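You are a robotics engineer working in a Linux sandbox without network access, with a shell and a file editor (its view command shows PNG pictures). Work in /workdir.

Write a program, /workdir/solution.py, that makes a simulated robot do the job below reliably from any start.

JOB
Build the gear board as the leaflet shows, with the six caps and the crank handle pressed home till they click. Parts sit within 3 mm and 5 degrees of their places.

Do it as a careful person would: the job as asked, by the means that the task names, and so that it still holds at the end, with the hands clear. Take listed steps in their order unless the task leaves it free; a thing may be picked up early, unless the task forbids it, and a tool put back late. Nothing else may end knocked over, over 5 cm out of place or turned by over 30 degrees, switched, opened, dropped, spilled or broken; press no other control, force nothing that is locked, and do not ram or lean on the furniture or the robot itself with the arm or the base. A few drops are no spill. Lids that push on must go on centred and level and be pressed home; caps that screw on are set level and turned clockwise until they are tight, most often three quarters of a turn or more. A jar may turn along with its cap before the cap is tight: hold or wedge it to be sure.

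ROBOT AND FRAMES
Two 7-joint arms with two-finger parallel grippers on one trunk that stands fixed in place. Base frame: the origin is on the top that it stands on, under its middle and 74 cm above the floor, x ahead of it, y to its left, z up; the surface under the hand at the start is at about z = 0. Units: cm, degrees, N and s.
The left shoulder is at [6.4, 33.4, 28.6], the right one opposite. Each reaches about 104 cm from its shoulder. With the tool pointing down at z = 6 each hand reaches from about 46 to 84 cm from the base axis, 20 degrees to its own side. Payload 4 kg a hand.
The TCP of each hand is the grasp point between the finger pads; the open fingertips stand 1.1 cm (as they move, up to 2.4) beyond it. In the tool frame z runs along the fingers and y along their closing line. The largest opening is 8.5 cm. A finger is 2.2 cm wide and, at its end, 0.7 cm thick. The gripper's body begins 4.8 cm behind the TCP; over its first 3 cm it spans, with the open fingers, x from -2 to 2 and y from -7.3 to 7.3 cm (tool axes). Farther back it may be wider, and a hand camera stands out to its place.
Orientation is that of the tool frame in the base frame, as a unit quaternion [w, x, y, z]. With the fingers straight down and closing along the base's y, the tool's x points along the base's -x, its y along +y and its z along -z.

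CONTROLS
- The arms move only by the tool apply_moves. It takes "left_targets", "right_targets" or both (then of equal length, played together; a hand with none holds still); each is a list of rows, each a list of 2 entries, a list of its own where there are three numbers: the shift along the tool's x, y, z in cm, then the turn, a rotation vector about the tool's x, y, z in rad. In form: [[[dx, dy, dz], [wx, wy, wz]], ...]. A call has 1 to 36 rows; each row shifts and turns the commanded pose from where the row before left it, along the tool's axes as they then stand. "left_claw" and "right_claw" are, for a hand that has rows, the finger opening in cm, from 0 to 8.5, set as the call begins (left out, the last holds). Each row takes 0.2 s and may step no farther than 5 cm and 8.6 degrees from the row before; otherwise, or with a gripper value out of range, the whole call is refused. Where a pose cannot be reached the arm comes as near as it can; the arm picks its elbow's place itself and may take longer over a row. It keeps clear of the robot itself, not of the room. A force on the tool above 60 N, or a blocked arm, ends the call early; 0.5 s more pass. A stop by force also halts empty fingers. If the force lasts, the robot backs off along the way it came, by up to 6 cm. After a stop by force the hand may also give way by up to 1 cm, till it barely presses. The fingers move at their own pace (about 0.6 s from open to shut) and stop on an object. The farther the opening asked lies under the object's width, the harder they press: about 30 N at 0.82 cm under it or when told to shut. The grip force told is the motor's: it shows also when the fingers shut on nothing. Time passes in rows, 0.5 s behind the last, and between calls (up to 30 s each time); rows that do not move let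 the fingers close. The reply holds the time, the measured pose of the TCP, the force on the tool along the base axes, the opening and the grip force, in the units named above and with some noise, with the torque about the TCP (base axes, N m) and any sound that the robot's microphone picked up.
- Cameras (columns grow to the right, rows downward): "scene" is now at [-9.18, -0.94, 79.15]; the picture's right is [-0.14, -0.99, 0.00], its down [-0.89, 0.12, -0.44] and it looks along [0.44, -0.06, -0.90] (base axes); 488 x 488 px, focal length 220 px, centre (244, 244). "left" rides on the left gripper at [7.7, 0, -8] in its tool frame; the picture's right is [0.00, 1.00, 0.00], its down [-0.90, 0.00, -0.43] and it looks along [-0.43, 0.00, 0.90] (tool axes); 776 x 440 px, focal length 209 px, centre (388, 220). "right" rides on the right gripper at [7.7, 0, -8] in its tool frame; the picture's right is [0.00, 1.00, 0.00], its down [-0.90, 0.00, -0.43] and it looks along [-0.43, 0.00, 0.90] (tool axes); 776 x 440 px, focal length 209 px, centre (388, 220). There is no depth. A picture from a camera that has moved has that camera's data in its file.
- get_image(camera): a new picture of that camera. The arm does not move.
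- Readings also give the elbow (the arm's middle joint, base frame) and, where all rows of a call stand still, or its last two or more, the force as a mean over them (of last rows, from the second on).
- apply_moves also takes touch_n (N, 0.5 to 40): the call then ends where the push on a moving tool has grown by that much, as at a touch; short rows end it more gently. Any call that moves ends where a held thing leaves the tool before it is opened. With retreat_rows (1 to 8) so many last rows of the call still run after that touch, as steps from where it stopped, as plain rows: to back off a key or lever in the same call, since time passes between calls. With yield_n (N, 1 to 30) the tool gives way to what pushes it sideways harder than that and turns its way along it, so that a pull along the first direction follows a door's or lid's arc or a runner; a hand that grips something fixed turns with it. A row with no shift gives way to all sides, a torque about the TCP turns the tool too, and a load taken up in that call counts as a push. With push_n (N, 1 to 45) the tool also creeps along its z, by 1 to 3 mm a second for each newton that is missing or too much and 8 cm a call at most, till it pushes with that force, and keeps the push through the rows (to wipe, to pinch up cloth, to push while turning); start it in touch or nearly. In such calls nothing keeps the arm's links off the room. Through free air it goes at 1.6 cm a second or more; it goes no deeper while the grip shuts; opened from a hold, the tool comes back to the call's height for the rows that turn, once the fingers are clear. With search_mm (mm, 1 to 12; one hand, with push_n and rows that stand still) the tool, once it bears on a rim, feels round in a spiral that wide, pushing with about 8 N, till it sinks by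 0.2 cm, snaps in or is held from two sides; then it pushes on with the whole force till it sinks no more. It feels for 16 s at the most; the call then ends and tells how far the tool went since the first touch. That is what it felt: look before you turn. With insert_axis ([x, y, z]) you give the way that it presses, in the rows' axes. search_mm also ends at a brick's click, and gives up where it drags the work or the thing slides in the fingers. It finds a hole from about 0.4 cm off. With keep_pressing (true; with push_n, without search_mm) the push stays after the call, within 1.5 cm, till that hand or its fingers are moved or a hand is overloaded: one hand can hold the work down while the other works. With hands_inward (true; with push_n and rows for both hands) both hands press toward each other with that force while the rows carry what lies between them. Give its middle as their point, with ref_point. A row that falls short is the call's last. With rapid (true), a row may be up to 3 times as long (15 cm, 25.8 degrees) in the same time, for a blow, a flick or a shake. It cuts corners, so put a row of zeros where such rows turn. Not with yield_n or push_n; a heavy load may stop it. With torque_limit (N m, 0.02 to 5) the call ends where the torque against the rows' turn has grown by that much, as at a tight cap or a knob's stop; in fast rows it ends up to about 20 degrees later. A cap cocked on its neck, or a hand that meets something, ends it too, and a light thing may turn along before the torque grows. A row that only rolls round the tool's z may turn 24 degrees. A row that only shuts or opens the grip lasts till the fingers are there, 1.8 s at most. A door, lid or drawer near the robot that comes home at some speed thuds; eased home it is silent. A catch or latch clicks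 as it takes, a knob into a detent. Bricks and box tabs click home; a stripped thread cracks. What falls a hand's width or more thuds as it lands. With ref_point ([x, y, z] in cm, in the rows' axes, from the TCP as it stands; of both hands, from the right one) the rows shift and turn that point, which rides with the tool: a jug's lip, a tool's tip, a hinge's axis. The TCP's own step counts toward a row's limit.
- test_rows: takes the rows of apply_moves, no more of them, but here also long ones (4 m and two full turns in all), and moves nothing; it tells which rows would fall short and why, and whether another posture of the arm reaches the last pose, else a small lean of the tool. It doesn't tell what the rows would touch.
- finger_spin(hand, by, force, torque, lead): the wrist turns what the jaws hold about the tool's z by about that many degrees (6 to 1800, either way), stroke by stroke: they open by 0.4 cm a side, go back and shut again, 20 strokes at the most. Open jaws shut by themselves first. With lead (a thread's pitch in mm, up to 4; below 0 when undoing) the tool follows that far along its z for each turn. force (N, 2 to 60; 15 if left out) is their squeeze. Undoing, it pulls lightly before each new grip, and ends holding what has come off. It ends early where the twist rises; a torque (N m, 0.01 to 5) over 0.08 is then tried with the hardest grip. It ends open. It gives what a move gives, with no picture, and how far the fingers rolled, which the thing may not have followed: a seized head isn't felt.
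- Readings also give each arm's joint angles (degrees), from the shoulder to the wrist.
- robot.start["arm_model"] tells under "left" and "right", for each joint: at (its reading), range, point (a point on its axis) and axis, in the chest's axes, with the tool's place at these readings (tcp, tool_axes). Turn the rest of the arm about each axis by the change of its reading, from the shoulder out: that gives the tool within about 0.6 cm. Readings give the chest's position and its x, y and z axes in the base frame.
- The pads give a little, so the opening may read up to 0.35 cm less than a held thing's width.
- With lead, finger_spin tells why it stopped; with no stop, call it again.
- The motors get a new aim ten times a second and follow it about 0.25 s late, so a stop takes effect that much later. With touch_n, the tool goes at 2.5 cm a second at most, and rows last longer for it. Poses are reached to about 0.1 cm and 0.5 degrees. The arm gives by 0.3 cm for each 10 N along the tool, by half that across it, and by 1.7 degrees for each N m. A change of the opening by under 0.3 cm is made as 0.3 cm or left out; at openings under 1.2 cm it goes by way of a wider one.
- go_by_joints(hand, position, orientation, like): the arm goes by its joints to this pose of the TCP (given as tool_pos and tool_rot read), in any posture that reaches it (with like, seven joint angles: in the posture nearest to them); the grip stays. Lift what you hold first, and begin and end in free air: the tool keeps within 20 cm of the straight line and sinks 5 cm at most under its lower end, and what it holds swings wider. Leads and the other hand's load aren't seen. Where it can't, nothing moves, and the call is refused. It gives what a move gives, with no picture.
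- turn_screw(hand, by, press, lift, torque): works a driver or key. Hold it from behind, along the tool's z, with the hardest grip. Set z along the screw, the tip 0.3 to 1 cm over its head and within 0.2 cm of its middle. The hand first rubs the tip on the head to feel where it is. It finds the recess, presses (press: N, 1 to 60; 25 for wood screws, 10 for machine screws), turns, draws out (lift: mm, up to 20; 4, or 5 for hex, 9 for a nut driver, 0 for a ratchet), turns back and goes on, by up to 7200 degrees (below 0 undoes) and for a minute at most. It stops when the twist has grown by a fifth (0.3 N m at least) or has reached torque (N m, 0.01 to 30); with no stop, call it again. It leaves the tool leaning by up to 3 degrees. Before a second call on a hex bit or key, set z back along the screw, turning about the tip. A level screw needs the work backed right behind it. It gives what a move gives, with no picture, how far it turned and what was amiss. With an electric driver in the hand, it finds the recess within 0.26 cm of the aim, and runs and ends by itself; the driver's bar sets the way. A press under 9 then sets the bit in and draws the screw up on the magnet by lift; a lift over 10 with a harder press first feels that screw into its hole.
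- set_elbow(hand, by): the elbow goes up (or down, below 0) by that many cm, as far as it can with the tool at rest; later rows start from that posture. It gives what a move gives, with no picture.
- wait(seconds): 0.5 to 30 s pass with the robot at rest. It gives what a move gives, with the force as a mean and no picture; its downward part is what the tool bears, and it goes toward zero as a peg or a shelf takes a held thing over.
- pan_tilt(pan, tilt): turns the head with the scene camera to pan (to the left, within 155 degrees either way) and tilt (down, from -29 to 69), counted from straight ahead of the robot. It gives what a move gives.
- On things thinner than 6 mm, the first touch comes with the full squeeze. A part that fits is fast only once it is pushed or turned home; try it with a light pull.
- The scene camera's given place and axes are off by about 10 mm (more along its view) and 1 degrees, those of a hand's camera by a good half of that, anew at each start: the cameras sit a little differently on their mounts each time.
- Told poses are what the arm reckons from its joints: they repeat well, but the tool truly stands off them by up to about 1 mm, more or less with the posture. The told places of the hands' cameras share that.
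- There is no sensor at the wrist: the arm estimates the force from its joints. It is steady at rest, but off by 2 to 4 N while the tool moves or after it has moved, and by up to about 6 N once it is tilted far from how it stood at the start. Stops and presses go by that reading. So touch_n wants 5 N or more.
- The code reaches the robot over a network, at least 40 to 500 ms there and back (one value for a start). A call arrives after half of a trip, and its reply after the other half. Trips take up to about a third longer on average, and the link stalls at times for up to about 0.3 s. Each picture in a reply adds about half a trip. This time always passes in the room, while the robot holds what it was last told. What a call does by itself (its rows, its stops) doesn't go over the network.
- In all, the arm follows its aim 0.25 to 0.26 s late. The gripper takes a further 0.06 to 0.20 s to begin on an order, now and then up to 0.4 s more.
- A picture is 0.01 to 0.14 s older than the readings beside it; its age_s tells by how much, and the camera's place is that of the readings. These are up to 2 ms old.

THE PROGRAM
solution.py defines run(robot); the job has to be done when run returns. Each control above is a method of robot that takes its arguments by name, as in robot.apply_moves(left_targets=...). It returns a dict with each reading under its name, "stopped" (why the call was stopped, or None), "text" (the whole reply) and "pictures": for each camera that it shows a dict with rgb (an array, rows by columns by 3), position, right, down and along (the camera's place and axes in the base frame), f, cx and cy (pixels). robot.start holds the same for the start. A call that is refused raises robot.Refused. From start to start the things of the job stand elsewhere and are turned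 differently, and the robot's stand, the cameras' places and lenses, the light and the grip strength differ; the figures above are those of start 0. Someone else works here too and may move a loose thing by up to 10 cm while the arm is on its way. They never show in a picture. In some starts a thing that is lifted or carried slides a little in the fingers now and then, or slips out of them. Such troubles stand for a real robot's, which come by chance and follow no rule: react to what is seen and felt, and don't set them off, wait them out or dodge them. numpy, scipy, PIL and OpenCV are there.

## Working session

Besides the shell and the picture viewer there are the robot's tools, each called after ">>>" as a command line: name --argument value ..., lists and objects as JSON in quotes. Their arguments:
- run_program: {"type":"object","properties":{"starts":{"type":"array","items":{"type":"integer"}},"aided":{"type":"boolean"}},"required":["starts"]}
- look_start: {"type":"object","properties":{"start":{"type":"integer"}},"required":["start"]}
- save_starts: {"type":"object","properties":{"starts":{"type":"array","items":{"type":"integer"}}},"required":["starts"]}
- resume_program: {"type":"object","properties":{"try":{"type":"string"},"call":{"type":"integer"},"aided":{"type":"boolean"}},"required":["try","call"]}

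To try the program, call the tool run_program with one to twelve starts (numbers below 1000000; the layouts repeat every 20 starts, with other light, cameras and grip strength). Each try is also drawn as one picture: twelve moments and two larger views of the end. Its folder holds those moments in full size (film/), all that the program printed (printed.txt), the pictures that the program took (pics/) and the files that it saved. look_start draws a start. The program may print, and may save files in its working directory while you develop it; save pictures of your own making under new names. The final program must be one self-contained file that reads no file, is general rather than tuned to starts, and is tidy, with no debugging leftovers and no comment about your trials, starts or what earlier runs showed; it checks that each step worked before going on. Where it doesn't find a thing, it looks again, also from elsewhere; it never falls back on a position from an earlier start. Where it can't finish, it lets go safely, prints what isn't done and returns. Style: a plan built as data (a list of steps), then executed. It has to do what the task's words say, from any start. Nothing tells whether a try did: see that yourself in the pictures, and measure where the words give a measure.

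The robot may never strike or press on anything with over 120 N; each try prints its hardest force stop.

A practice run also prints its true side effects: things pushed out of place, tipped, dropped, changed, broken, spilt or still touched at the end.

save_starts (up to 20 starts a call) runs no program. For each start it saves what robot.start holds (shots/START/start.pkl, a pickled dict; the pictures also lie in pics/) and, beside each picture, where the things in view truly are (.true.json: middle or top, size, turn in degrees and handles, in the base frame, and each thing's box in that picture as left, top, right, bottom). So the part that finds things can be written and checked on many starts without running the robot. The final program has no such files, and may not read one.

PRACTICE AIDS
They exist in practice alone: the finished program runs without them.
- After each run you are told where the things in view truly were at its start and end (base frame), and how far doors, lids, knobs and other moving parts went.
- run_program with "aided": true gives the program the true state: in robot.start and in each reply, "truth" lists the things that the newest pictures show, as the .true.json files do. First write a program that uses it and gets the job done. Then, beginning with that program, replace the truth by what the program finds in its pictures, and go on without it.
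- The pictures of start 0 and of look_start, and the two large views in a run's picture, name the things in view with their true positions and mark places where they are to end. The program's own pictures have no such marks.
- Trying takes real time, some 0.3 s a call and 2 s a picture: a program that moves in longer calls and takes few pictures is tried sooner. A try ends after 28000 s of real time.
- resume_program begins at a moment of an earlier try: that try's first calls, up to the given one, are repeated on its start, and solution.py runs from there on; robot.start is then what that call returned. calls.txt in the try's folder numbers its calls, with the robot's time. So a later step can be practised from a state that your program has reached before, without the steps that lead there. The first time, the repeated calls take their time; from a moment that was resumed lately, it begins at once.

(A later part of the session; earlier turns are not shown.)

```bash
cd /workdir && wc -l src/*.py solution.py && cat src/a_head.py src/b_vision.py src/c_kit.py
```

```text
    73 src/a_head.py
   189 src/b_vision.py
   123 src/c_kit.py
   195 src/d_hand.py
   104 src/e_find.py
   261 src/f_desk.py
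   377 src/g_job.py
  1400 solution.py
  2722 total
"""Builds the gear board: six gears onto their pegs, six caps, then the crank handle.

Units are cm, degrees, N and s. A pose is a 4 x 4 matrix, in the base frame unless said
otherwise. A part's own frame lies in the middle of its underside, with z along its axis.
"""
import itertools
import re
from dataclasses import dataclass

import cv2
import numpy as np
from scipy.spatial.transform import Rotation

UP = np.array([0.0, 0.0, 1.0])


# ---------------------------------------------------------------- poses

def shift(x=0.0, y=0.0, z=0.0):
    pose = np.eye(4)
    pose[:3, 3] = x, y, z
    return pose


def turn(x=0.0, y=0.0, z=0.0):
    pose = np.eye(4)
    pose[:3, :3] = cv2.Rodrigues(np.radians([x, y, z]))[0]
    return pose


def offset(six):
    return shift(*six[:3]) @ turn(*six[3:])


def inverse(pose):
    return np.linalg.inv(pose)


def step_between(start, end):
    """The shift and turn, along the axes of `start`, that lead to `end`."""
    step = inverse(start) @ end
    return np.r_[step[:3, 3], Rotation.from_matrix(step[:3, :3]).as_rotvec(degrees=True)]


def carry(pose, points):
    return np.asarray(points) @ pose[:3, :3].T + pose[:3, 3]


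def place_of(pose):
    return pose[:3, 3].copy()


def bearing(vector):
    return np.degrees(np.arctan2(vector[1], vector[0]))


def lean_of(pose):
    return np.degrees(np.arccos(np.clip(pose[2, 2], -1, 1)))


def wrap(angle, period=360.0):
    return (angle + period / 2) % period - period / 2


def length(vector):
    return np.linalg.norm(vector, axis=-1)


def polar(radius, angle):
    angle = np.radians(angle)
    return np.stack([radius * np.cos(angle), radius * np.sin(angle)], axis=-1)


# ---------------------------------------------------------------- seeing

# Each material as a sector in log-chroma: its range of hue and its range of strength.
SECTORS = dict(blue=((225, 255), (0.6, 9)), purple=((280, 350), (0.4, 9)),
               green=((112, 165), (0.5, 9)), red=((15, 40), (0.65, 9)),
               orange=((52, 64), (0.95, 9)), yellow=((77, 90), (0.9, 9)),
               wood=((60, 85), (0.33, 0.65)))


class View:
    """A picture with the camera's pose; `clear` marks the pixels that the gripper leaves free."""

    def __init__(self, picture, pose=None):
        self.rgb = cv2.GaussianBlur(np.asarray(picture["rgb"], np.float32)[..., :3], (0, 0), 0.6)
        self.focal = picture["f"]
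        self.centre = np.array([picture["cx"], picture["cy"]]) - 0.5
        self.pose = pose
        if pose is None:
            self.pose = shift(*picture["position"])
            axes = np.array([picture["right"], picture["down"], picture["along"]]).T
            self.pose[:3, :3] = Rotation.from_matrix(axes).as_matrix()
        self.clear = np.ones(self.rgb.shape[:2], np.float32)
        self.maps = {}

    def project(self, points, pose=None):
        pose = self.pose if pose is None else pose
        local = (points - pose[:3, 3]) @ pose[:3, :3]
        return local[..., :2] / np.maximum(local[..., 2:], 0.5) * self.focal + self.centre

    def hide(self, points, margin):
        """Leaves out what lies behind the convex hull of the points."""
        hull = cv2.convexHull(np.int32(self.project(points).round()))
        cv2.fillConvexPoly(self.clear, hull, 0)
        cv2.polylines(self.clear, [hull], True, 0, 2 * margin)

    def likeness(self, colour):
        """How much each pixel looks like the material, from 0 to 1."""
        if colour not in self.maps:
            red, green, blue = np.moveaxis(np.log(self.rgb + 8), 2, 0)
            chroma = np.dstack([red - green, (red + green) / 2 - blue])
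            if colour == "white":
                light = (red + green + blue) / 3 - np.log(263)
                like = np.exp(0.7 * light - (length(chroma) / 0.33) ** 2)
            else:
                hues, strengths = SECTORS[colour]
                middle = np.mean(hues)
                hue = middle + wrap(np.degrees(np.arctan2(chroma[..., 1], chroma[..., 0])) - middle)
                way = polar(1, np.clip(hue, *hues))
                nearest = way * np.clip((chroma * way).sum(-1, keepdims=True), *strengths)
                like = np.exp(-(length(chroma - nearest) / 0.25) ** 1.5)
            self.maps[colour] = like.astype(np.float32)
        return self.maps[colour]


def sample(image, pixels, smooth=cv2.INTER_LINEAR):
    return cv2.remap(image, pixels.astype(np.float32), None, smooth)


class Solid:
    """A body as a stack of closed rings, each given by its height and its outline in x and y.

    Its rim is sought where `colour` ends; `any_edge` is the weight of edges of any other kind.
    """

    def __init__(self, colour, sections, at=np.eye(4), any_edge=0.0):
        rings = [np.c_[outline, np.full(len(outline), z)] for z, outline in sections]
        stack = [rings[0] * UP, rings[0]]
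        for low, high in zip(rings, rings[1:]):
            pieces = max(1, int(np.ceil((high[0, 2] - low[0, 2]) / 0.3)))
            stack += list(np.linspace(low, high, pieces + 1)[1:])
        self.colour, self.any_edge = colour, any_edge
        self.rings = a = carry(at, stack + [rings[-1] * UP])
        self.onward = b = np.roll(a, -1, axis=1)
        self.normals = np.cross(b[1:] - a[:-1], a[1:] - b[:-1])
        self.middles = (a[1:] + a[:-1] + b[1:] + b[:-1]) / 4

    def outline(self, view, pose):
        """Points of the silhouette that are in sight: own coordinates, pixels, outward normals."""
        camera = inverse(pose) @ view.pose
        front = ((camera[:3, 3] - self.middles) * self.normals).sum(-1) > 0
        round_, upward = front[1:] != front[:-1], front != np.roll(front, -1, axis=1)
        starts = np.r_[self.rings[1:-1][round_], self.onward[:-1][upward]]
        ends = np.r_[self.onward[1:-1][round_], self.onward[1:][upward]]
        side = np.where(np.r_[front[1:][round_], front[upward]], 1.0, -1.0)
        points = (starts + ends) / 2
        pixels = view.project(points, camera)
        way = (view.project(ends, camera) - view.project(starts, camera)) * side[:, None]
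        normals = np.c_[-way[:, 1], way[:, 0]] / (length(way)[:, None] + 1e-9)
        keep = length(way) > 0.7
        if keep.any():
            keep &= sample(view.clear, pixels[None])[0] > 0.99
        if keep.any():
            corner = pixels[keep].min(0) - 3
            body = np.zeros((2 * (pixels[keep].max(0) + 3 - corner)).astype(int)[::-1], np.uint8)
            for ring in view.project(self.rings[1:-1], camera):
                cv2.fillPoly(body, [np.int32((ring - corner) * 16)], 1, shift=3)
            keep &= sample(body, 2 * (pixels + normals - corner)[None], cv2.INTER_NEAREST)[0] == 0
        return points[keep], pixels[keep], normals[keep]


@dataclass
class Edges:
    """Model points matched to edges in one picture; `expected` counts those that were in sight."""
    view: View
    points: np.ndarray
    pixels: np.ndarray
    normals: np.ndarray
    expected: int

    def misses(self, pose, camera=None):
        seen = self.view.project(carry(pose, self.points), camera)
        return ((seen - self.pixels) * self.normals).sum(1)


def find_edges(view, solids, pose, reach):
    """Looks up to `reach` pixels to either side of each silhouette for the real edge."""
    found, expected = [np.zeros((0, 7))], 0
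    steps = np.arange(-reach - 1.5, reach + 1.51, 0.5)
    for solid in solids:
        points, pixels, normals = solid.outline(view, pose)
        if not len(points):
            continue
        expected += len(points)
        lines = pixels[:, None] + normals[:, None] * steps[:, None]
        clear = sample(view.clear, lines)
        like = sample(view.likeness(solid.colour), lines) if solid.colour else 0 * clear
        fall = np.maximum(like[:, :-6] - like[:, 6:], 0) + solid.any_edge
        fall *= clear[:, :-6] * clear[:, 6:]
        tone = np.sqrt(np.abs(sample(view.rgb, lines, cv2.INTER_CUBIC)))
        slope = length(tone[:, 4:-2] - tone[:, 2:-4])
        peak = (slope[:, 1:-1] >= slope[:, :-2]) & (slope[:, 1:-1] > slope[:, 2:])
        near = 1 - 0.5 * (steps[4:-4] / reach) ** 2
        score = peak * fall[:, 1:-1] * slope[:, 1:-1] * near
        rows, best = np.arange(len(points)), score.argmax(1) + 1
        before, top, after = (slope[rows, best + k] for k in (-1, 0, 1))
        away = steps[best + 3] + 0.25 * (before - after) / np.minimum(before - 2 * top + after, -1e-6)
        good = (score.max(1) > 0) & (top > 0.3) & (fall[rows, best] > 0.12)
        found.append(np.c_[points, pixels + normals * away[:, None], normals][good])
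    found = np.vstack(found)
    return Edges(view, found[:, :3], found[:, 3:5], found[:, 5:], expected)


def adjust(misses, start, spread, tolerance):
    """Robust least squares with the unknowns expected within `spread` of zero.

    Returns the unknowns and their covariance.
    """
    values, prior = np.array(start, float), np.diag(1 / np.square(spread))
    for _ in range(4):
        now = misses(values)
        slopes = np.array([misses(values + step) - now for step in 1e-4 * np.eye(len(values))]) / 1e-4
        weighted = slopes / (1 + (now / tolerance) ** 2) ** 2
        information = weighted @ slopes.T + prior
        values -= np.linalg.solve(information, weighted @ now + prior @ values)
    return values, np.linalg.inv(information)


@dataclass
class Fit:
    pose: np.ndarray
    match: float        # share of the silhouette in sight that lies on an edge
    support: int        # number of such points
    doubt: np.ndarray   # standard deviations of the shift and turn
    edges: list


def fit(views, solids, guess, spread, reaches=(6, 3, 2), axes=None):
    """Moves a model from `guess` till its silhouette lies on the edges in the pictures.

    `spread` tells how far it may shift and turn along the axes of the pose `axes` (its own if
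    left out).
    """
    axes = guess if axes is None else axes
    rest = inverse(axes) @ guess
    values = np.zeros(6)

    def misses(six):
        pose = axes @ offset(six) @ rest
        return np.concatenate([e.misses(pose) for e in edges])

    for reach in reaches:
        edges = [find_edges(view, solids, axes @ offset(values) @ rest, reach) for view in views]
        values, covariance = adjust(misses, values, spread, 0.7 * reach)
    support = int((np.abs(misses(values)) < 0.9).sum())
    expected = max(1, sum(e.expected for e in edges))
    return Fit(axes @ offset(values) @ rest, support / expected, support,
               np.sqrt(np.diag(covariance)), edges)


# ---------------------------------------------------------------- the kit and the plan

TRAY_FLOOR, BOARD_TOP, WASHER_TOP, PEG_TOP = 0.4, 2.35, 2.39, 5.9
BOARD_HALF = np.array([8.245, 15.742])
GEAR_HEIGHT, CRANK_ARM = 2.6, 2.6
FLOORS = np.array([0.0, TRAY_FLOOR, BOARD_TOP])
HOLDER_FLOOR = 0.6
# The leaflet leans back behind the board: its x is its thickness, y its width and z its height.
LEAFLET = shift(17.3) @ turn(y=30)
LEAFLET_HALF_WIDTH, LEAFLET_HEIGHT = 21.5, 31.0

# The leaflet's view from above, in its order: colour, teeth, peg and the bearing of a tooth.
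# The board's x points away from the builder. The blue gear's tooth is the one by the crank hole.
GEAR_TABLE = [("blue", 16, (-2.197, 9.797), 170.0), ("yellow", 8, (2.336, 5.716), 4.4),
              ("green", 12, (-0.058, 1.213), 23.9), ("red", 10, (3.390, -3.200), 18.6),
              ("purple", 9, (-0.723, -5.770), 26.6), ("orange", 11, (-2.299, -10.621), 11.0)]


def lathe(colour, profile, at=np.eye(4), any_edge=0.0):
    """A round body from its profile of (height, radius)."""
    sections = [(z, polar(radius, np.arange(32) * 360 / 32)) for z, radius in profile]
    return Solid(colour, sections, at, any_edge)


def ring(radius, at):
    """A circular edge whose two sides may have any colour."""
    return lathe(None, [(-0.001, radius), (0.0, radius)], at, any_edge=1.0)


def board_solid():
    def rim(inset):
        corners = [np.sign(polar(1, 45 + start)) * (BOARD_HALF - 2.0)
                   + polar(2.0 - inset, start + np.linspace(0, 90, 5)) for start in range(0, 360, 90)]
        corners = np.vstack(corners)
        pieces = [2, 2, 2, 2, 24, 2, 2, 2, 2, 48] * 2
        return np.vstack([np.linspace(a, b, n, endpoint=False)
                          for a, b, n in zip(corners, np.roll(corners, -1, axis=0), pieces)])

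    return Solid("wood", [(0, rim(0)), (BOARD_TOP - 0.23, rim(0)), (BOARD_TOP, rim(0.23))])


def gear_solid(colour, teeth):
    def toothed(bevel):
        radii = teeth / 4 + np.array([-0.564, -0.282, 0, 0.213, 0.426]) - bevel * np.linspace(0, 0.08, 5)
        half_widths = np.array([0.333, 0.37, 0.315, 0.219, 0.104]) * (1 - 0.48 * bevel)
        flank = np.degrees(np.arcsin(half_widths / radii))
        angles = np.r_[-flank, flank[::-1], 180 / teeth] + 360 / teeth * np.arange(teeth)[:, None]
        return polar(np.tile(np.r_[radii, radii[::-1], radii[0]], teeth), angles.ravel())

    hub = polar(1, (np.arange(11 * teeth) - 4.5) * 360 / (11 * teeth))
    return Solid(colour, [(0, toothed(1)), (0.18, toothed(0)), (0.8, toothed(0)), (1.0, toothed(1)),
                          (1.001, 1.21 * hub), (2.45, 1.21 * hub), (GEAR_HEIGHT, 1.08 * hub)])


@dataclass(eq=False)
class Part:
    name: str
    model: list         # the body, then its inner edges
    teeth: int          # 0 for a round part
    period: float       # the turn about its axis after which it looks the same; 0 if round
    radius: float
    height: float
    waist: float        # height of its widest place
    width: float        # across the place where it is gripped
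    grip: float         # height down to which the fingertips reach
    depth: float        # how far it goes on after it meets the peg or hole

    @property
    def colour(self):
        return self.model[0].colour


def gear(colour, teeth):
    model = [gear_solid(colour, teeth), ring(0.515, shift(z=GEAR_HEIGHT))]
    period = 360 / teeth
    if colour == "blue":
        model, period = model + [ring(0.41, shift(CRANK_ARM, 0, 0.9))], 360
    return Part(f"{colour} gear", model, teeth, period, teeth / 4 + 0.45, GEAR_HEIGHT, 0.6,
                width=2.48, grip=1.25, depth=PEG_TOP - WASHER_TOP)


CAP_PROFILE = [(0, 1.115), (1.05, 1.115), (1.6, 0.81)]
CAP = Part("cap", [lathe("white", CAP_PROFILE, any_edge=0.15), ring(1.115, shift(z=1.05))],
           0, 0, 1.12, 1.6, 0.9, width=2.2, grip=0.2, depth=0.8)
CRANK_PROFILE = [(0, 0.3), (0.1, 0.4), (0.8, 0.4), (0.801, 0.655), (2.55, 0.655), (2.93, 0.92),
                 (4.73, 0.92), (5.3, 0.47)]
CRANK = Part("crank handle", [lathe("wood", CRANK_PROFILE, any_edge=0.15), ring(0.47, shift(z=5.3))],
             0, 0, 0.92, 5.3, 3.8, width=1.8, grip=2.7, depth=0.9)
GEARS = [gear(colour, teeth) for colour, teeth, _, _ in GEAR_TABLE]
BOARD = board_solid()


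@dataclass(eq=False)
class Place:
    """Where a part belongs, in the board's frame, and how far the work on it has come."""
    name: str
    part: Part
    seat: np.ndarray
    clicked: bool = False
    pose: np.ndarray = None     # of its part, as last seen

    @property
    def filled(self):
        return self.pose is not None

    def errors(self):
        """By how much a gear stands too high, and by how much it is turned."""
        off = inverse(self.seat) @ self.pose
        return off[2, 3], wrap(bearing(off[:3, 0]), self.part.period)


def make_plan():
    """The steps of the leaflet as a list of (action, place)."""
    gears, caps = [], []
    for part, (colour, _, peg, tooth) in zip(GEARS, GEAR_TABLE):
        gears.append(Place(part.name, part, shift(*peg, WASHER_TOP) @ turn(z=tooth)))
        caps.append(Place(f"cap of the {colour} gear", CAP, shift(*peg, PEG_TOP - CAP.depth)))
    crank = Place(CRANK.name, CRANK, gears[0].seat @ shift(CRANK_ARM, 0, 0.1))
    return ([(action, place) for place in gears for action in ("fit", "mesh")]
            + [(action, place) for place in caps + [crank] for action in ("fit", "press")]
            + [("inspect", place) for place in gears + caps + [crank]])
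```

```bash
cd /workdir && cat src/d_hand.py src/e_find.py
```

```text
# ---------------------------------------------------------------- a hand

DOWN = turn(y=180)
FINGERTIP = 2.35            # beyond the TCP, at openings under 5 cm
WRIST = 31.0                # behind the TCP
UPPER_ARM, FOREARM = 42.1, 31.4
SPAN = 70.0                 # from shoulder to wrist, at the most
SIGHT_LINE = np.array([0, -0.36, 0.93])     # in a hand's camera: well clear of the fingers
SAFE_HEIGHT = 11.5          # of the TCP: the fingers pass over everything on the table


class Setback(Exception):
    """A step did not go as planned."""


def attitude(yaw, tilt=0.0, roll=0.0):
    """Fingers down, then tilted about their closing line so that the wrist goes toward `yaw`."""
    return turn(z=yaw) @ turn(y=tilt) @ turn(x=roll) @ DOWN


def finger_boxes(opening):
    """The fingers, their links and the gripper's body as ranges of the tool's x, y and z."""
    inner = opening / 2
    boxes = [((-1.1, 1.1), (inner + 0.05, inner + 0.7), (-1.4, FINGERTIP)),
             ((-0.85, 0.85), (inner + 0.5, inner + 1.7), (-2.4, 0.7)),
             ((-1.4, 1.4), (inner, inner + 2.1), (-5.0, -1.2)),
             ((-1.4, 1.4), (inner + 1.0, inner + 3.5), (-7.0, -2.0)),
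             ((-2.0, 2.0), (0.0, 7.5), (-8.0, -4.8))]
    return boxes + [(x, (-y[0], -y[1]), z) for x, y, z in boxes]


def hand_points(opening):
    """Points throughout the fingers, the camera and the wrist, in the tool's frame."""
    boxes = finger_boxes(opening) + [((4, 10.5), (-5, 5), (-11, -6)), ((-4, 4), (-4, 4), (-36, -8))]
    return np.array([point for box in boxes
                     for point in itertools.product(*(np.linspace(*span, 3) for span in box))])


HAND_POINTS = hand_points(5.0)


class Hand:
    """One arm. Every move is sent as the step from the measured pose, which takes out lag."""

    def __init__(self, robot, name):
        self.robot, self.name = robot, name
        self.shoulder = np.array([*robot.start["arm_model"][name]["point"][0][:2],
                                  robot.start["chest position"][2]])
        self.side = np.sign(self.shoulder[1])
        self.table = 0.0        # the height that this arm reads at the table top
        self.leaflet = None
        self.sounds = []
        self.read(robot.start)
        self.mount = inverse(self.pose) @ View(robot.start["pictures"][name]).pose

    def read(self, reply):
        w, x, y, z = reply[f"{self.name}_tool_rot"]
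        self.pose = shift(*reply[f"{self.name}_tool_pos"] - self.table * UP)
        self.pose[:3, :3] = Rotation.from_quat([x, y, z, w]).as_matrix()
        self.opening = reply[f"{self.name}_width"]
        self.joints = np.array(reply[f"{self.name}_joint angles"])
        self.listen(reply)

    def listen(self, reply):
        self.sounds += re.findall(r"snap|click|pop", str(reply.get("heard", "")))

    def leeway(self, pose):
        """How far the wrist may still go toward the shoulder, and away from it.

        Nearer in, the elbow would fold up, or the arm would lose its posture because the upper arm
        stands upright or the hand lies in line with the forearm.
        """
        wrist = carry(pose, [0, 0, -WRIST]) - self.shoulder
        out, span = length(wrist[:2]), length(wrist)
        at_wrist = np.arccos(np.clip((FOREARM ** 2 + span ** 2 - UPPER_ARM ** 2) / (2 * FOREARM * span), -1, 1))
        forearm = bearing([out, wrist[2]]) - np.degrees(at_wrist)
        bend = forearm - bearing([pose[2, 2], -pose[:2, 2] @ wrist[:2] / out]) % 360 + 270
        return (min(out - np.clip(wrist[2] + 11.5, 26, 40), (bend - 20) / 1.6),
                np.sqrt(SPAN ** 2 - wrist[2] ** 2) - out)

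    def is_twisted(self):
        """Whether the arm has left its plain posture, with the elbow up and the wrist bent down."""
        _, shoulder, upper_arm, _, forearm, wrist, _ = self.joints
        return min(shoulder, wrist) < 0 or max(abs(upper_arm), abs(forearm)) > 95

    def untwist(self, goal):
        """Goes by the joints to a pose with the fingers down, and into the plain posture."""
        x, y, z, w = Rotation.from_matrix(goal[:3, :3]).as_quat()
        plain = [-self.side * bearing(place_of(goal) - self.shoulder), 15, 0, 120, 0, 45, self.side * 135]
        self.read(self.robot.go_by_joints(hand=self.name, position=place_of(goal).tolist(),
                                          orientation=[w, x, y, z], like=np.array(plain).tolist()))

    def stance(self, pose):
        """A pose as x, y, z, spin, tilt and roll.

        The spin is the yaw counted from the arm's bearing; the last joint cannot pass a spin of 0.
        """
        yaw, tilt, roll = Rotation.from_matrix((pose @ DOWN)[:3, :3]).as_euler("ZYX", degrees=True)
        spin = (yaw - bearing(place_of(pose) - self.shoulder)) % 360
        return np.array([*place_of(pose), spin, tilt, roll])

    def room_to_leaflet(self, pose):
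        if self.leaflet is None:
            return np.inf
        x, y, z = carry(inverse(self.leaflet) @ pose, HAND_POINTS).T
        return np.max([-x, np.abs(y) - LEAFLET_HALF_WIDTH - 2, z - LEAFLET_HEIGHT - 2], axis=0).min()

    def pose_at(self, stance):
        """The pose of a stance, moved as far as the arm's reach and the leaflet call for."""
        way = bearing(stance[:3] - self.shoulder)
        pose = shift(*stance[:3]) @ attitude(way + stance[3], *stance[4:])
        for _ in range(4):
            inward, outward = self.leeway(pose)
            pose = shift(*polar(min(outward, 0) - min(inward, 0), way)) @ pose
            pose = shift(min(self.room_to_leaflet(pose) - 1.5, 0)) @ pose
        return pose

    def send(self, poses, claw=None, touch=None):
        """Plays the poses as rows. Tells whether a touch ended them."""
        rows = [[step[:3].tolist(), np.radians(step[3:]).tolist()]
                for step in map(step_between, [self.pose] + poses, poses)]
        options = {f"{self.name}_claw": claw, "touch_n": touch}
        options = {name: value for name, value in options.items() if value is not None}
        for first in range(0, len(rows), 36):
            reply = self.robot.apply_moves(**{f"{self.name}_targets": rows[first:first + 36]}, **options)
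            self.read(reply)
            if reply["stopped"]:
                if touch and "changed" in reply["stopped"]:
                    return True
                raise Setback(reply["stopped"])
        return False

    def slide(self, goal, step=1.5, touch=None):
        """Goes straight to a pose nearby."""
        way = step_between(self.pose, goal)
        count = int(max(length(way[:3]) / step, length(way[3:]) / 4)) + 1
        poses = [self.pose @ offset(way * (row + 1) / count) for row in range(count)]
        return self.send(poses + poses[-1:], touch=touch)

    def rise(self, height=SAFE_HEIGHT):
        if self.pose[2, 3] < height - 0.2:
            self.slide(shift(z=height - self.pose[2, 3]) @ self.pose)

    def travel(self, goal, claw=None):
        """Goes to a pose as straight as the reach allows, starting and ending gently."""
        start, end = self.stance(self.pose), self.stance(goal)
        start[3] -= 360 * round((start[3] - 180 + self.side * self.joints[6]) / 360)
        shares = np.linspace(0, 1, 41)[:, None]
        stances = start + (end - start) * shares
        stances[:, 4:] *= 1 - min(1, abs(end[3] - start[3]) / 150) * np.sin(np.pi * shares)
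        path = [self.pose, *map(self.pose_at, stances[1:-1]), goal]
        spins = abs(end[3] - start[3]) / len(shares)
        rows = np.cumsum([0] + [max(length(step[:3]) / 2, length(step[3:]) / 5, spins / 5, 1e-6)
                                for step in map(step_between, path, path[1:])])
        times = np.linspace(0, 1, int(rows[-1]) + 3)[1:]
        poses = []
        for at in np.interp(times ** 2 * (3 - 2 * times), rows / rows[-1], np.arange(len(path))):
            first = min(int(at), len(path) - 2)
            poses.append(path[first] @ offset(step_between(*path[first:first + 2]) * (at - first)))
        self.send(poses + [goal], claw=claw)
        if length(place_of(goal) - place_of(self.pose)) > 1.5:
            raise Setback(f"the {self.name} hand fell short of its goal")

    def grip(self, opening):
        self.send([self.pose] * 3, claw=opening)

    def vantage(self, spot, distance, spin=45, tilt=0, roll=0):
        """The pose within reach, with about this attitude, whose camera has a spot well in view."""
        poses = []
        for leaning in np.arange(-20, 41, 5):
            ideal = attitude(bearing(spot - self.shoulder) + spin, leaning, roll)
            ideal = shift(*spot - carry(ideal @ self.mount, distance * SIGHT_LINE)) @ ideal
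            stance = self.stance(ideal)
            stance[2] = max(stance[2], SAFE_HEIGHT + 0.06 * abs(roll))
            stance[3] = np.clip(spin + wrap(stance[3] - spin), 20, 340)
            pose = self.pose_at(stance)
            poses.append((length(place_of(pose - ideal)[:2]) + 0.15 * abs(leaning - tilt), pose))
        return min(poses, key=lambda pair: pair[0])[1]

    def look(self):
        reply = self.robot.get_image(camera=self.name)
        self.listen(reply)
        view = View(reply["pictures"][self.name])
        view.tool, view.opening = self.pose, self.opening
        return self.frame(view)

    def frame(self, view, margin=1):
        """Gives a picture of this hand its camera pose and masks the gripper in it."""
        view.pose = view.tool @ self.mount
        view.clear[:] = 1
        for box in finger_boxes(view.opening):
            view.hide(carry(view.tool, list(itertools.product(*box))), margin)
        return view


# ---------------------------------------------------------------- finding things

GRID = 0.25     # cm to a cell in the maps of the table


def table_map(view, colour, middle, half, height):
    """A colour's likeness as seen from straight above, for things at the given height."""
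    steps = np.arange(-half, half, GRID)
    cells = np.dstack([*np.meshgrid(middle[0] + steps, middle[1] + steps, indexing="ij"),
                       np.full((len(steps), len(steps)), height)])
    pixels = view.project(cells)
    clear = sample(view.clear, pixels)
    return cells, sample(view.likeness(colour), pixels) * clear, clear


def find_board(view):
    """The pose of the wooden rectangle that has the board's size, or None."""
    cells, wood, _ = table_map(view, "wood", (35, 0), 70, BOARD_TOP)
    found = []
    for level in (0.85, 0.7, 0.55, 0.4):
        mask = cv2.morphologyEx(np.uint8(wood > level), cv2.MORPH_OPEN, np.ones((5, 5)))
        for contour in cv2.findContours(mask, cv2.RETR_EXTERNAL, cv2.CHAIN_APPROX_SIMPLE)[0]:
            points = np.float32(cells[contour[:, 0, 1], contour[:, 0, 0], :2])
            middle, size, yaw = cv2.minAreaRect(points)
            error = length(np.sort(size) / (2 * BOARD_HALF) - 1)
            if error < 0.16 and cv2.contourArea(cv2.convexHull(points)) > 0.85 * np.prod(size):
                found.append((error, *middle, wrap(yaw + 90 * (size[0] > size[1]), 180)))
    if not found:
        return None
    _, x, y, yaw = min(found)
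    return shift(x, y) @ turn(z=yaw)


def find_spots(views, part, middle, half):
    """Points where the part's colour stands out at its size in all views, best first."""
    reach = int((part.radius + 1.0) / GRID)
    distance = GRID * np.hypot(*np.mgrid[-reach:reach + 1, -reach:reach + 1])
    inside = distance < 0.75 * part.radius
    around = (distance > part.radius + 0.3) & (distance < part.radius + 1.0)

    def contrast_at(view, height):
        cells, like, clear = table_map(view, part.colour, middle, half + reach * GRID, height)
        within, without, seen, seen_around = (cv2.filter2D(image, -1, zone / zone.sum())
                                              for image in (like, clear) for zone in (inside, around))
        contrast = within / np.maximum(seen, 0.3) - without / np.maximum(seen_around, 0.3)
        return np.dstack([cells, contrast * (seen > 0.6)])

    layers = np.array([np.min([contrast_at(view, height) for view in views], axis=0)
                       for height in np.arange(0.5, 6.6, 0.5)])
    best = np.take_along_axis(layers, layers[..., 3:].argmax(0)[None], 0)[0]
    contrast = best[..., 3]
    peaks = best[(contrast == cv2.dilate(contrast, np.ones((reach, reach))))
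                 & (contrast > (0.04 if part is CAP else 0.12))
                 & (length(best[..., :2] - middle[:2]) < half)]
    return peaks[np.argsort(-peaks[:, 3]), :3]


def face_crank_hole(view, pose):
    """Turns the blue gear's pose by whole teeth till its x points at the crank hole."""
    teeth = np.arange(16) * 22.5
    spots = polar(CRANK_ARM, teeth)[:, None] + polar(0.2, np.arange(0, 360, 45))
    pixels = view.project(carry(pose, np.dstack([spots, np.full(spots.shape[:2], 0.9)])))
    tone = np.log(sample(view.rgb, pixels) + 8)
    odd = length(tone - np.median(tone, axis=(0, 1))).mean(1) * sample(view.clear, pixels).min(1)
    odd -= (np.roll(odd, 2) + np.roll(odd, -2)) / 2
    return pose @ turn(z=teeth[odd.argmax()])


def fit_part(views, part, guess, shifts=(0.5, 0.5, 0.1), lean=0.3, reaches=(6, 3, 2)):
    """The best fit of a part near `guess`, however its teeth stand."""
    spins = np.arange(3) * 120 / part.teeth if part.teeth else [0]
    spread = [*shifts, lean, lean, 10 if part.teeth else 0.01]
    best = max((fit(views, part.model[:1], guess @ turn(z=spin), spread, reaches,
                    axes=guess @ shift(z=part.waist)) for spin in spins), key=lambda f: f.match)
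    if part.period == 360:
        best.pose = face_crank_hole(views[0], best.pose)
    return best


def fit_tumbled(views, part, point):
    """The best fit of a part that lies around a point in any attitude."""
    leans = (25, 50, 130, 155) if part.teeth else (45, 90, 135)
    turns = [np.eye(4), turn(y=180)] + [turn(*polar(lean, way)) for lean in leans
                                        for way in range(0, 360, 30 if lean == 90 else 60)]
    middle = shift(z=-part.waist)
    fits = [fit_part(views, part, shift(*point) @ tumble @ middle, [0.5] * 3, 15, (7, 4)) for tumble in turns]
    fits = sorted(fits, key=lambda found: -found.match)[:6]
    return max((fit_part(views, part, found.pose, [0.3] * 3, 8, (4, 3, 2, 2)) for found in fits),
               key=lambda found: found.match)


def settled(part, pose):
    """The pose made level and set on its floor, where it is all but so."""
    floors = np.append(FLOORS, HOLDER_FLOOR) if part is CRANK else FLOORS
    floor = floors[np.abs(floors - pose[2, 3]).argmin()]
    if lean_of(pose) > 3 or abs(floor - pose[2, 3]) > 0.3:
        return pose
    return shift(*place_of(pose)[:2], floor) @ turn(z=bearing(pose[:3, 0]))


def is_clear(found):
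    return found.match > 0.6 and found.support >= 14 * len(found.edges)
```

```bash
cd /workdir && cat src/f_desk.py
```

```text
# ---------------------------------------------------------------- knowing the desk

CLOSE_LOOK, WIDE_LOOK = 19.0, 33.0      # distances of the camera
PARKING_HEIGHT = 20.0
# Views of the empty board that show where a camera sits: (place along it, distance, spin, tilt).
CALIBRATION_VIEWS = [(0, 32, 35, 0), (8, 22, 35, 22), (-8, 20, 60, 0), (0, 22, 120, -10),
                     (8, 20, 170, 0), (-7, 23, 200, 20), (0, 25, 110, 22)]
# Where to look for parts, from the board's middle: beside it first, then all around.
TRAY_SPOTS = [(1, -31), (1, 31)]
OTHER_SPOTS = [(0, 10), (0, -10)] + [(x, y) for y in (10, -10, 30, -30, 48, -48) for x in (10, -12)]
SURVEY_RADIUS = 14.5


@dataclass(eq=False)
class Loose:
    part: Part
    pose: np.ndarray


def nearest_turn(part, seat, pose):
    """The seat, turned about its axis as near to `pose` as the part's symmetry allows."""
    apart = bearing((inverse(seat) @ pose)[:3, 0])
    return seat @ turn(z=apart - wrap(apart, part.period) if part.period else apart)


class Desk:
    """Looks at the board and the parts, and keeps track of where they are."""

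    def __init__(self, robot, places):
        self.robot, self.places = robot, places
        self.hands = [Hand(robot, "left"), Hand(robot, "right")]
        self.hand = self.hands[0]       # the one at work
        self.board = self.layout = None     # the board's pose, now and as it was first set out
        self.loose = []
        self.rests = []     # spots on the trays where a part was seen to stand

    def prepare(self):
        self.board = self.search_board()
        self.note_layout()
        for hand in self.hands[::-1]:
            self.stand_aside(hand)
        for hand in self.hands:
            self.calibrate(hand)
        self.note_layout()
        for spot in TRAY_SPOTS:
            self.survey(carry(self.layout, [*spot, 0]))
        self.rests = [shift(*place_of(item.pose)) for item in self.loose
                      if item.part.teeth and item.pose[2, 3] == TRAY_FLOOR]

    def note_layout(self):
        self.layout = self.board
        for hand in self.hands:
            hand.leaflet = self.layout @ LEAFLET

    # ------------------------------------------------------------ the two hands

    def stand_aside(self, hand, *spots):
        """Takes a hand out to its own side, well away from the board and the given spots."""
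        if self.board is not None:
            spots += (place_of(self.board) + [0, 4 * hand.side, 0],)
        out = max([abs(hand.shoulder[1])] + [hand.side * spot[1] + 34 for spot in spots])
        parking = hand.pose_at(np.array([hand.shoulder[0] + 25, hand.side * out, PARKING_HEIGHT, 45, 0, 0]))
        _, y, z = place_of(hand.pose)
        if hand.is_twisted():
            hand.rise(PARKING_HEIGHT)
            hand.untwist(parking)
        elif hand.side * y < out - 4 or z < PARKING_HEIGHT - 2:
            hand.rise()
            hand.travel(parking, claw=4.5)

    def engage(self, hand, *spots):
        """Makes `hand` the one at work and gets the other out of its way."""
        self.stand_aside(next(other for other in self.hands if other is not hand), *spots)
        self.hand = hand
        hand.rise()
        if hand.is_twisted():
            self.stand_aside(hand)

    def engage_near(self, spot):
        """Keeps the hand at work on, unless the spot is far easier for the other."""
        self.engage(min(self.hands, key=lambda hand: max(42, length((spot - hand.shoulder)[:2]))
                        + 10 * (hand is not self.hand)), spot)

    def look_at(self, spot, distance, spin=45, tilt=0, roll=0):
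        self.hand.rise()
        self.hand.travel(self.hand.vantage(spot, distance, spin, tilt, roll))
        return self.hand.look()

    # ------------------------------------------------------------ the board

    def search_board(self):
        """The board's rough pose: with the head as it stands, then turned, then from the hands."""
        pan, tilt = self.robot.start["head pan, tilt"]
        for turned in (None, 0, 30, -30):
            if turned is not None:
                for hand in self.hands:
                    self.stand_aside(hand)
                self.robot.pan_tilt(pan=pan + turned, tilt=tilt)
            board = find_board(View(self.robot.get_image(camera="scene")["pictures"]["scene"]))
            if board is not None:
                return board
        for hand in self.hands:
            board = find_board(hand.look())
            if board is not None:
                return board
        raise Setback("the board is not to be seen")

    def calibrate(self, hand):
        """Finds how the hand's camera sits, and the table's height, from views of the board."""
        for _ in range(3):
            self.engage(hand, place_of(self.board))
            views = [self.look_at(carry(self.board, [0, along, BOARD_TOP]), *attitude_)
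                     for along, *attitude_ in CALIBRATION_VIEWS]
            mount, board = hand.mount, self.board
            self.adjust_camera(hand, views, [BOARD], 25, (40, 20, 10, 4, 2))
            self.board = max((self.board @ turn(z=way) for way in (0, 180)), key=lambda pose: sum(
                fit([view], self.board_model(), pose, [0.2] * 6, (3,)).support for view in views))
            if self.adjust_camera(hand, views, self.board_model(), 2, (3, 2)) > 0.55:
                hand.table, self.board[2, 3] = self.board[2, 3], 0.0
                hand.pose = shift(z=-hand.table) @ hand.pose
                return
            hand.mount, self.board = mount, board
            self.stand_aside(hand)
            self.board = self.search_board()
        raise Setback(f"the {hand.name} camera does not show the board clearly")

    def adjust_camera(self, hand, views, model, margin, reaches):
        """Fits the camera's mount and the board to all views. Returns the share that agrees."""
        edges = [fit([hand.frame(view, margin)], model, self.board, [2, 2, 1, 1, 1, 2], reaches).edges[0]
                 for view in views]

        def poses(values):
            return hand.mount @ offset(values[:6]), self.board @ shift(*values[6:9]) @ turn(z=values[9])

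        def misses(values):
            mount, board = poses(values)
            return np.concatenate([e.misses(board, e.view.tool @ mount) for e in edges])

        values = np.zeros(10)
        for tolerance in (40, 10, 3, 1.5):
            values, _ = adjust(misses, values, [1] * 6 + [3, 3, 0.2, 3], tolerance)
        agreeing = (np.abs(misses(values)) < 1.2).sum() / sum(e.expected for e in edges)
        hand.mount, self.board = poses(values)
        for view in views:
            hand.frame(view)
        return agreeing

    def board_model(self):
        """The board's outline and, for each peg, its washer, its end or its cap."""
        model = [BOARD]
        for wheel, cap in zip(self.places[:6], self.places[6:]):
            if cap.filled:
                model.append(lathe("white", CAP_PROFILE, cap.seat))
            elif wheel.filled:
                model.append(lathe("wood", [(-0.1, 0.5), (0.7, 0.5), (0.8, 0.4)], cap.seat))
            else:
                model.append(lathe("white", [(-0.05, 1.02), (0, 1.02)], wheel.seat))
        return model

    def sight_board(self, view):
        """The board's pose as this picture shows it, with the arm's own small errors in it."""
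        for reaches in ((5, 3, 2), (30, 15, 6, 3, 2)):
            found = fit([view], self.board_model(), self.board, [1, 1, 0.08, 0.15, 0.15, 1], reaches)
            if found.match > 0.45 and found.doubt[:2].max() < 0.1:
                self.board = shift(*place_of(found.pose)[:2]) @ turn(z=bearing(found.pose[:3, 0]))
                return found.pose
        raise Setback("the board is not where it was")

    def sight_placed(self, place, view):
        """The pose of a place's part in the board's frame, or None if it is not on its peg."""
        board = self.sight_board(view)
        found = max((fit_part([view], place.part, board @ place.seat @ shift(z=raised), (0.1, 0.1, 0.4))
                     for raised in (0, 0.9)), key=lambda found: found.match)
        pose = inverse(board) @ found.pose
        off = place_of(pose - place.seat)
        return pose if is_clear(found) and length(off[:2]) < 0.25 and -0.5 < off[2] < 1.4 else None

    def check(self, place):
        """Looks at a place, if need be twice, and tells whether its part is on it."""
        spot = place_of(self.board @ place.seat)
        self.engage_near(spot)
        spin = np.clip(self.hand.stance(self.hand.pose)[3], 30, 330)
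        for tilt, roll in ((15, 0), (10, 15)):
            place.pose = self.sight_placed(place, self.look_at(spot, CLOSE_LOOK - 3, spin, tilt, roll))
            if place.filled:
                return True
        place.clicked = False
        return False

    # ------------------------------------------------------------ the loose parts

    def is_spoken_for(self, part, point, view):
        """Whether what shows at a point is the leaflet's print or belongs to the board."""
        eye, end = carry(inverse(self.hand.leaflet), [place_of(view.pose), point])
        _, across, up = eye + (end - eye) * eye[0] / (eye[0] - end[0])
        if eye[0] < 0 < end[0] + 0.5 and abs(across) < LEAFLET_HALF_WIDTH and up < LEAFLET_HEIGHT:
            return True
        on_board = carry(inverse(self.board), point)
        return not part.teeth and any(length((on_board - place_of(place.seat))[:2]) < 1.2
                                      for place in self.places if place.filled == (place.part is CAP))

    def missing(self, part):
        """How many parts of this kind are neither on their places nor known to lie somewhere."""
        return (sum(place.part is part and not place.filled for place in self.places)
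                - sum(item.part is part for item in self.loose))

    def note(self, part, pose):
        middle = carry(pose, part.waist * UP)
        self.loose = [item for item in self.loose if item.part is not part
                      or part is CAP and length(carry(item.pose, part.waist * UP) - middle) > 1.2]
        self.loose.append(Loose(part, settled(part, pose)))

    def survey(self, spot, sought=None):
        """Notes the parts that stand around a spot; looks closer where `sought` may have tumbled."""
        self.engage_near(spot)
        views = [self.look_at(spot, WIDE_LOOK, roll=roll) for roll in (-12, 12)]
        self.loose = [item for item in self.loose
                      if length((place_of(item.pose) - spot)[:2]) > SURVEY_RADIUS - 3]
        doubtful = []
        for part in dict.fromkeys(place.part for place in self.places if not place.filled):
            points = [point for point in find_spots(views, part, spot, SURVEY_RADIUS)
                      if not self.is_spoken_for(part, point, views[0])]
            for point in points[:10 if part is CAP else 2]:
                found = fit_part(views, part, shift(*point - part.waist * UP), [0.5] * 3, reaches=(4, 3, 2))
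                if is_clear(found) and np.abs(FLOORS - found.pose[2, 3]).min() < 0.5:
                    self.note(part, found.pose)
                elif part is sought:
                    doubtful.append(point)
        for point in doubtful[:3]:
            if self.missing(sought) > 0:
                self.examine(sought, point)

    def examine(self, part, point):
        """Looks at a point from three sides and notes the part there, however it lies."""
        self.engage_near(point)
        views = [self.look_at(point, CLOSE_LOOK, 45, tilt, roll)
                 for tilt, roll in ((0, 25), (30, 0), (0, -25))]
        for point in find_spots(views, part, point, 2.5)[:1]:
            found = fit_tumbled(views, part, point)
            if is_clear(found):
                self.note(part, found.pose)

    def find_loose(self, part):
        """The nearest loose part of this kind. Where one is missing, looks all over the table."""
        for spot in TRAY_SPOTS + OTHER_SPOTS:
            if self.missing(part) > 0:
                self.survey(carry(self.layout, [*spot, 0]), part)
        known = [item for item in self.loose if item.part is part]
        if not known:
            raise Setback(f"no {part.name} is to be found")
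        return min(known, key=lambda item: length(place_of(item.pose - self.board)))

    def confirm(self, item, view):
        """Refits a loose part in a fresh picture; forgets it if it has gone."""
        found = fit_part([view], item.part, item.pose, (0.5, 0.5, 0.05), reaches=(8, 4, 2, 2))
        if not is_clear(found):
            self.loose.remove(item)
            raise Setback(f"the {item.part.name} is no longer where it was")
        item.pose = settled(item.part, nearest_turn(item.part, found.pose, item.pose))
```

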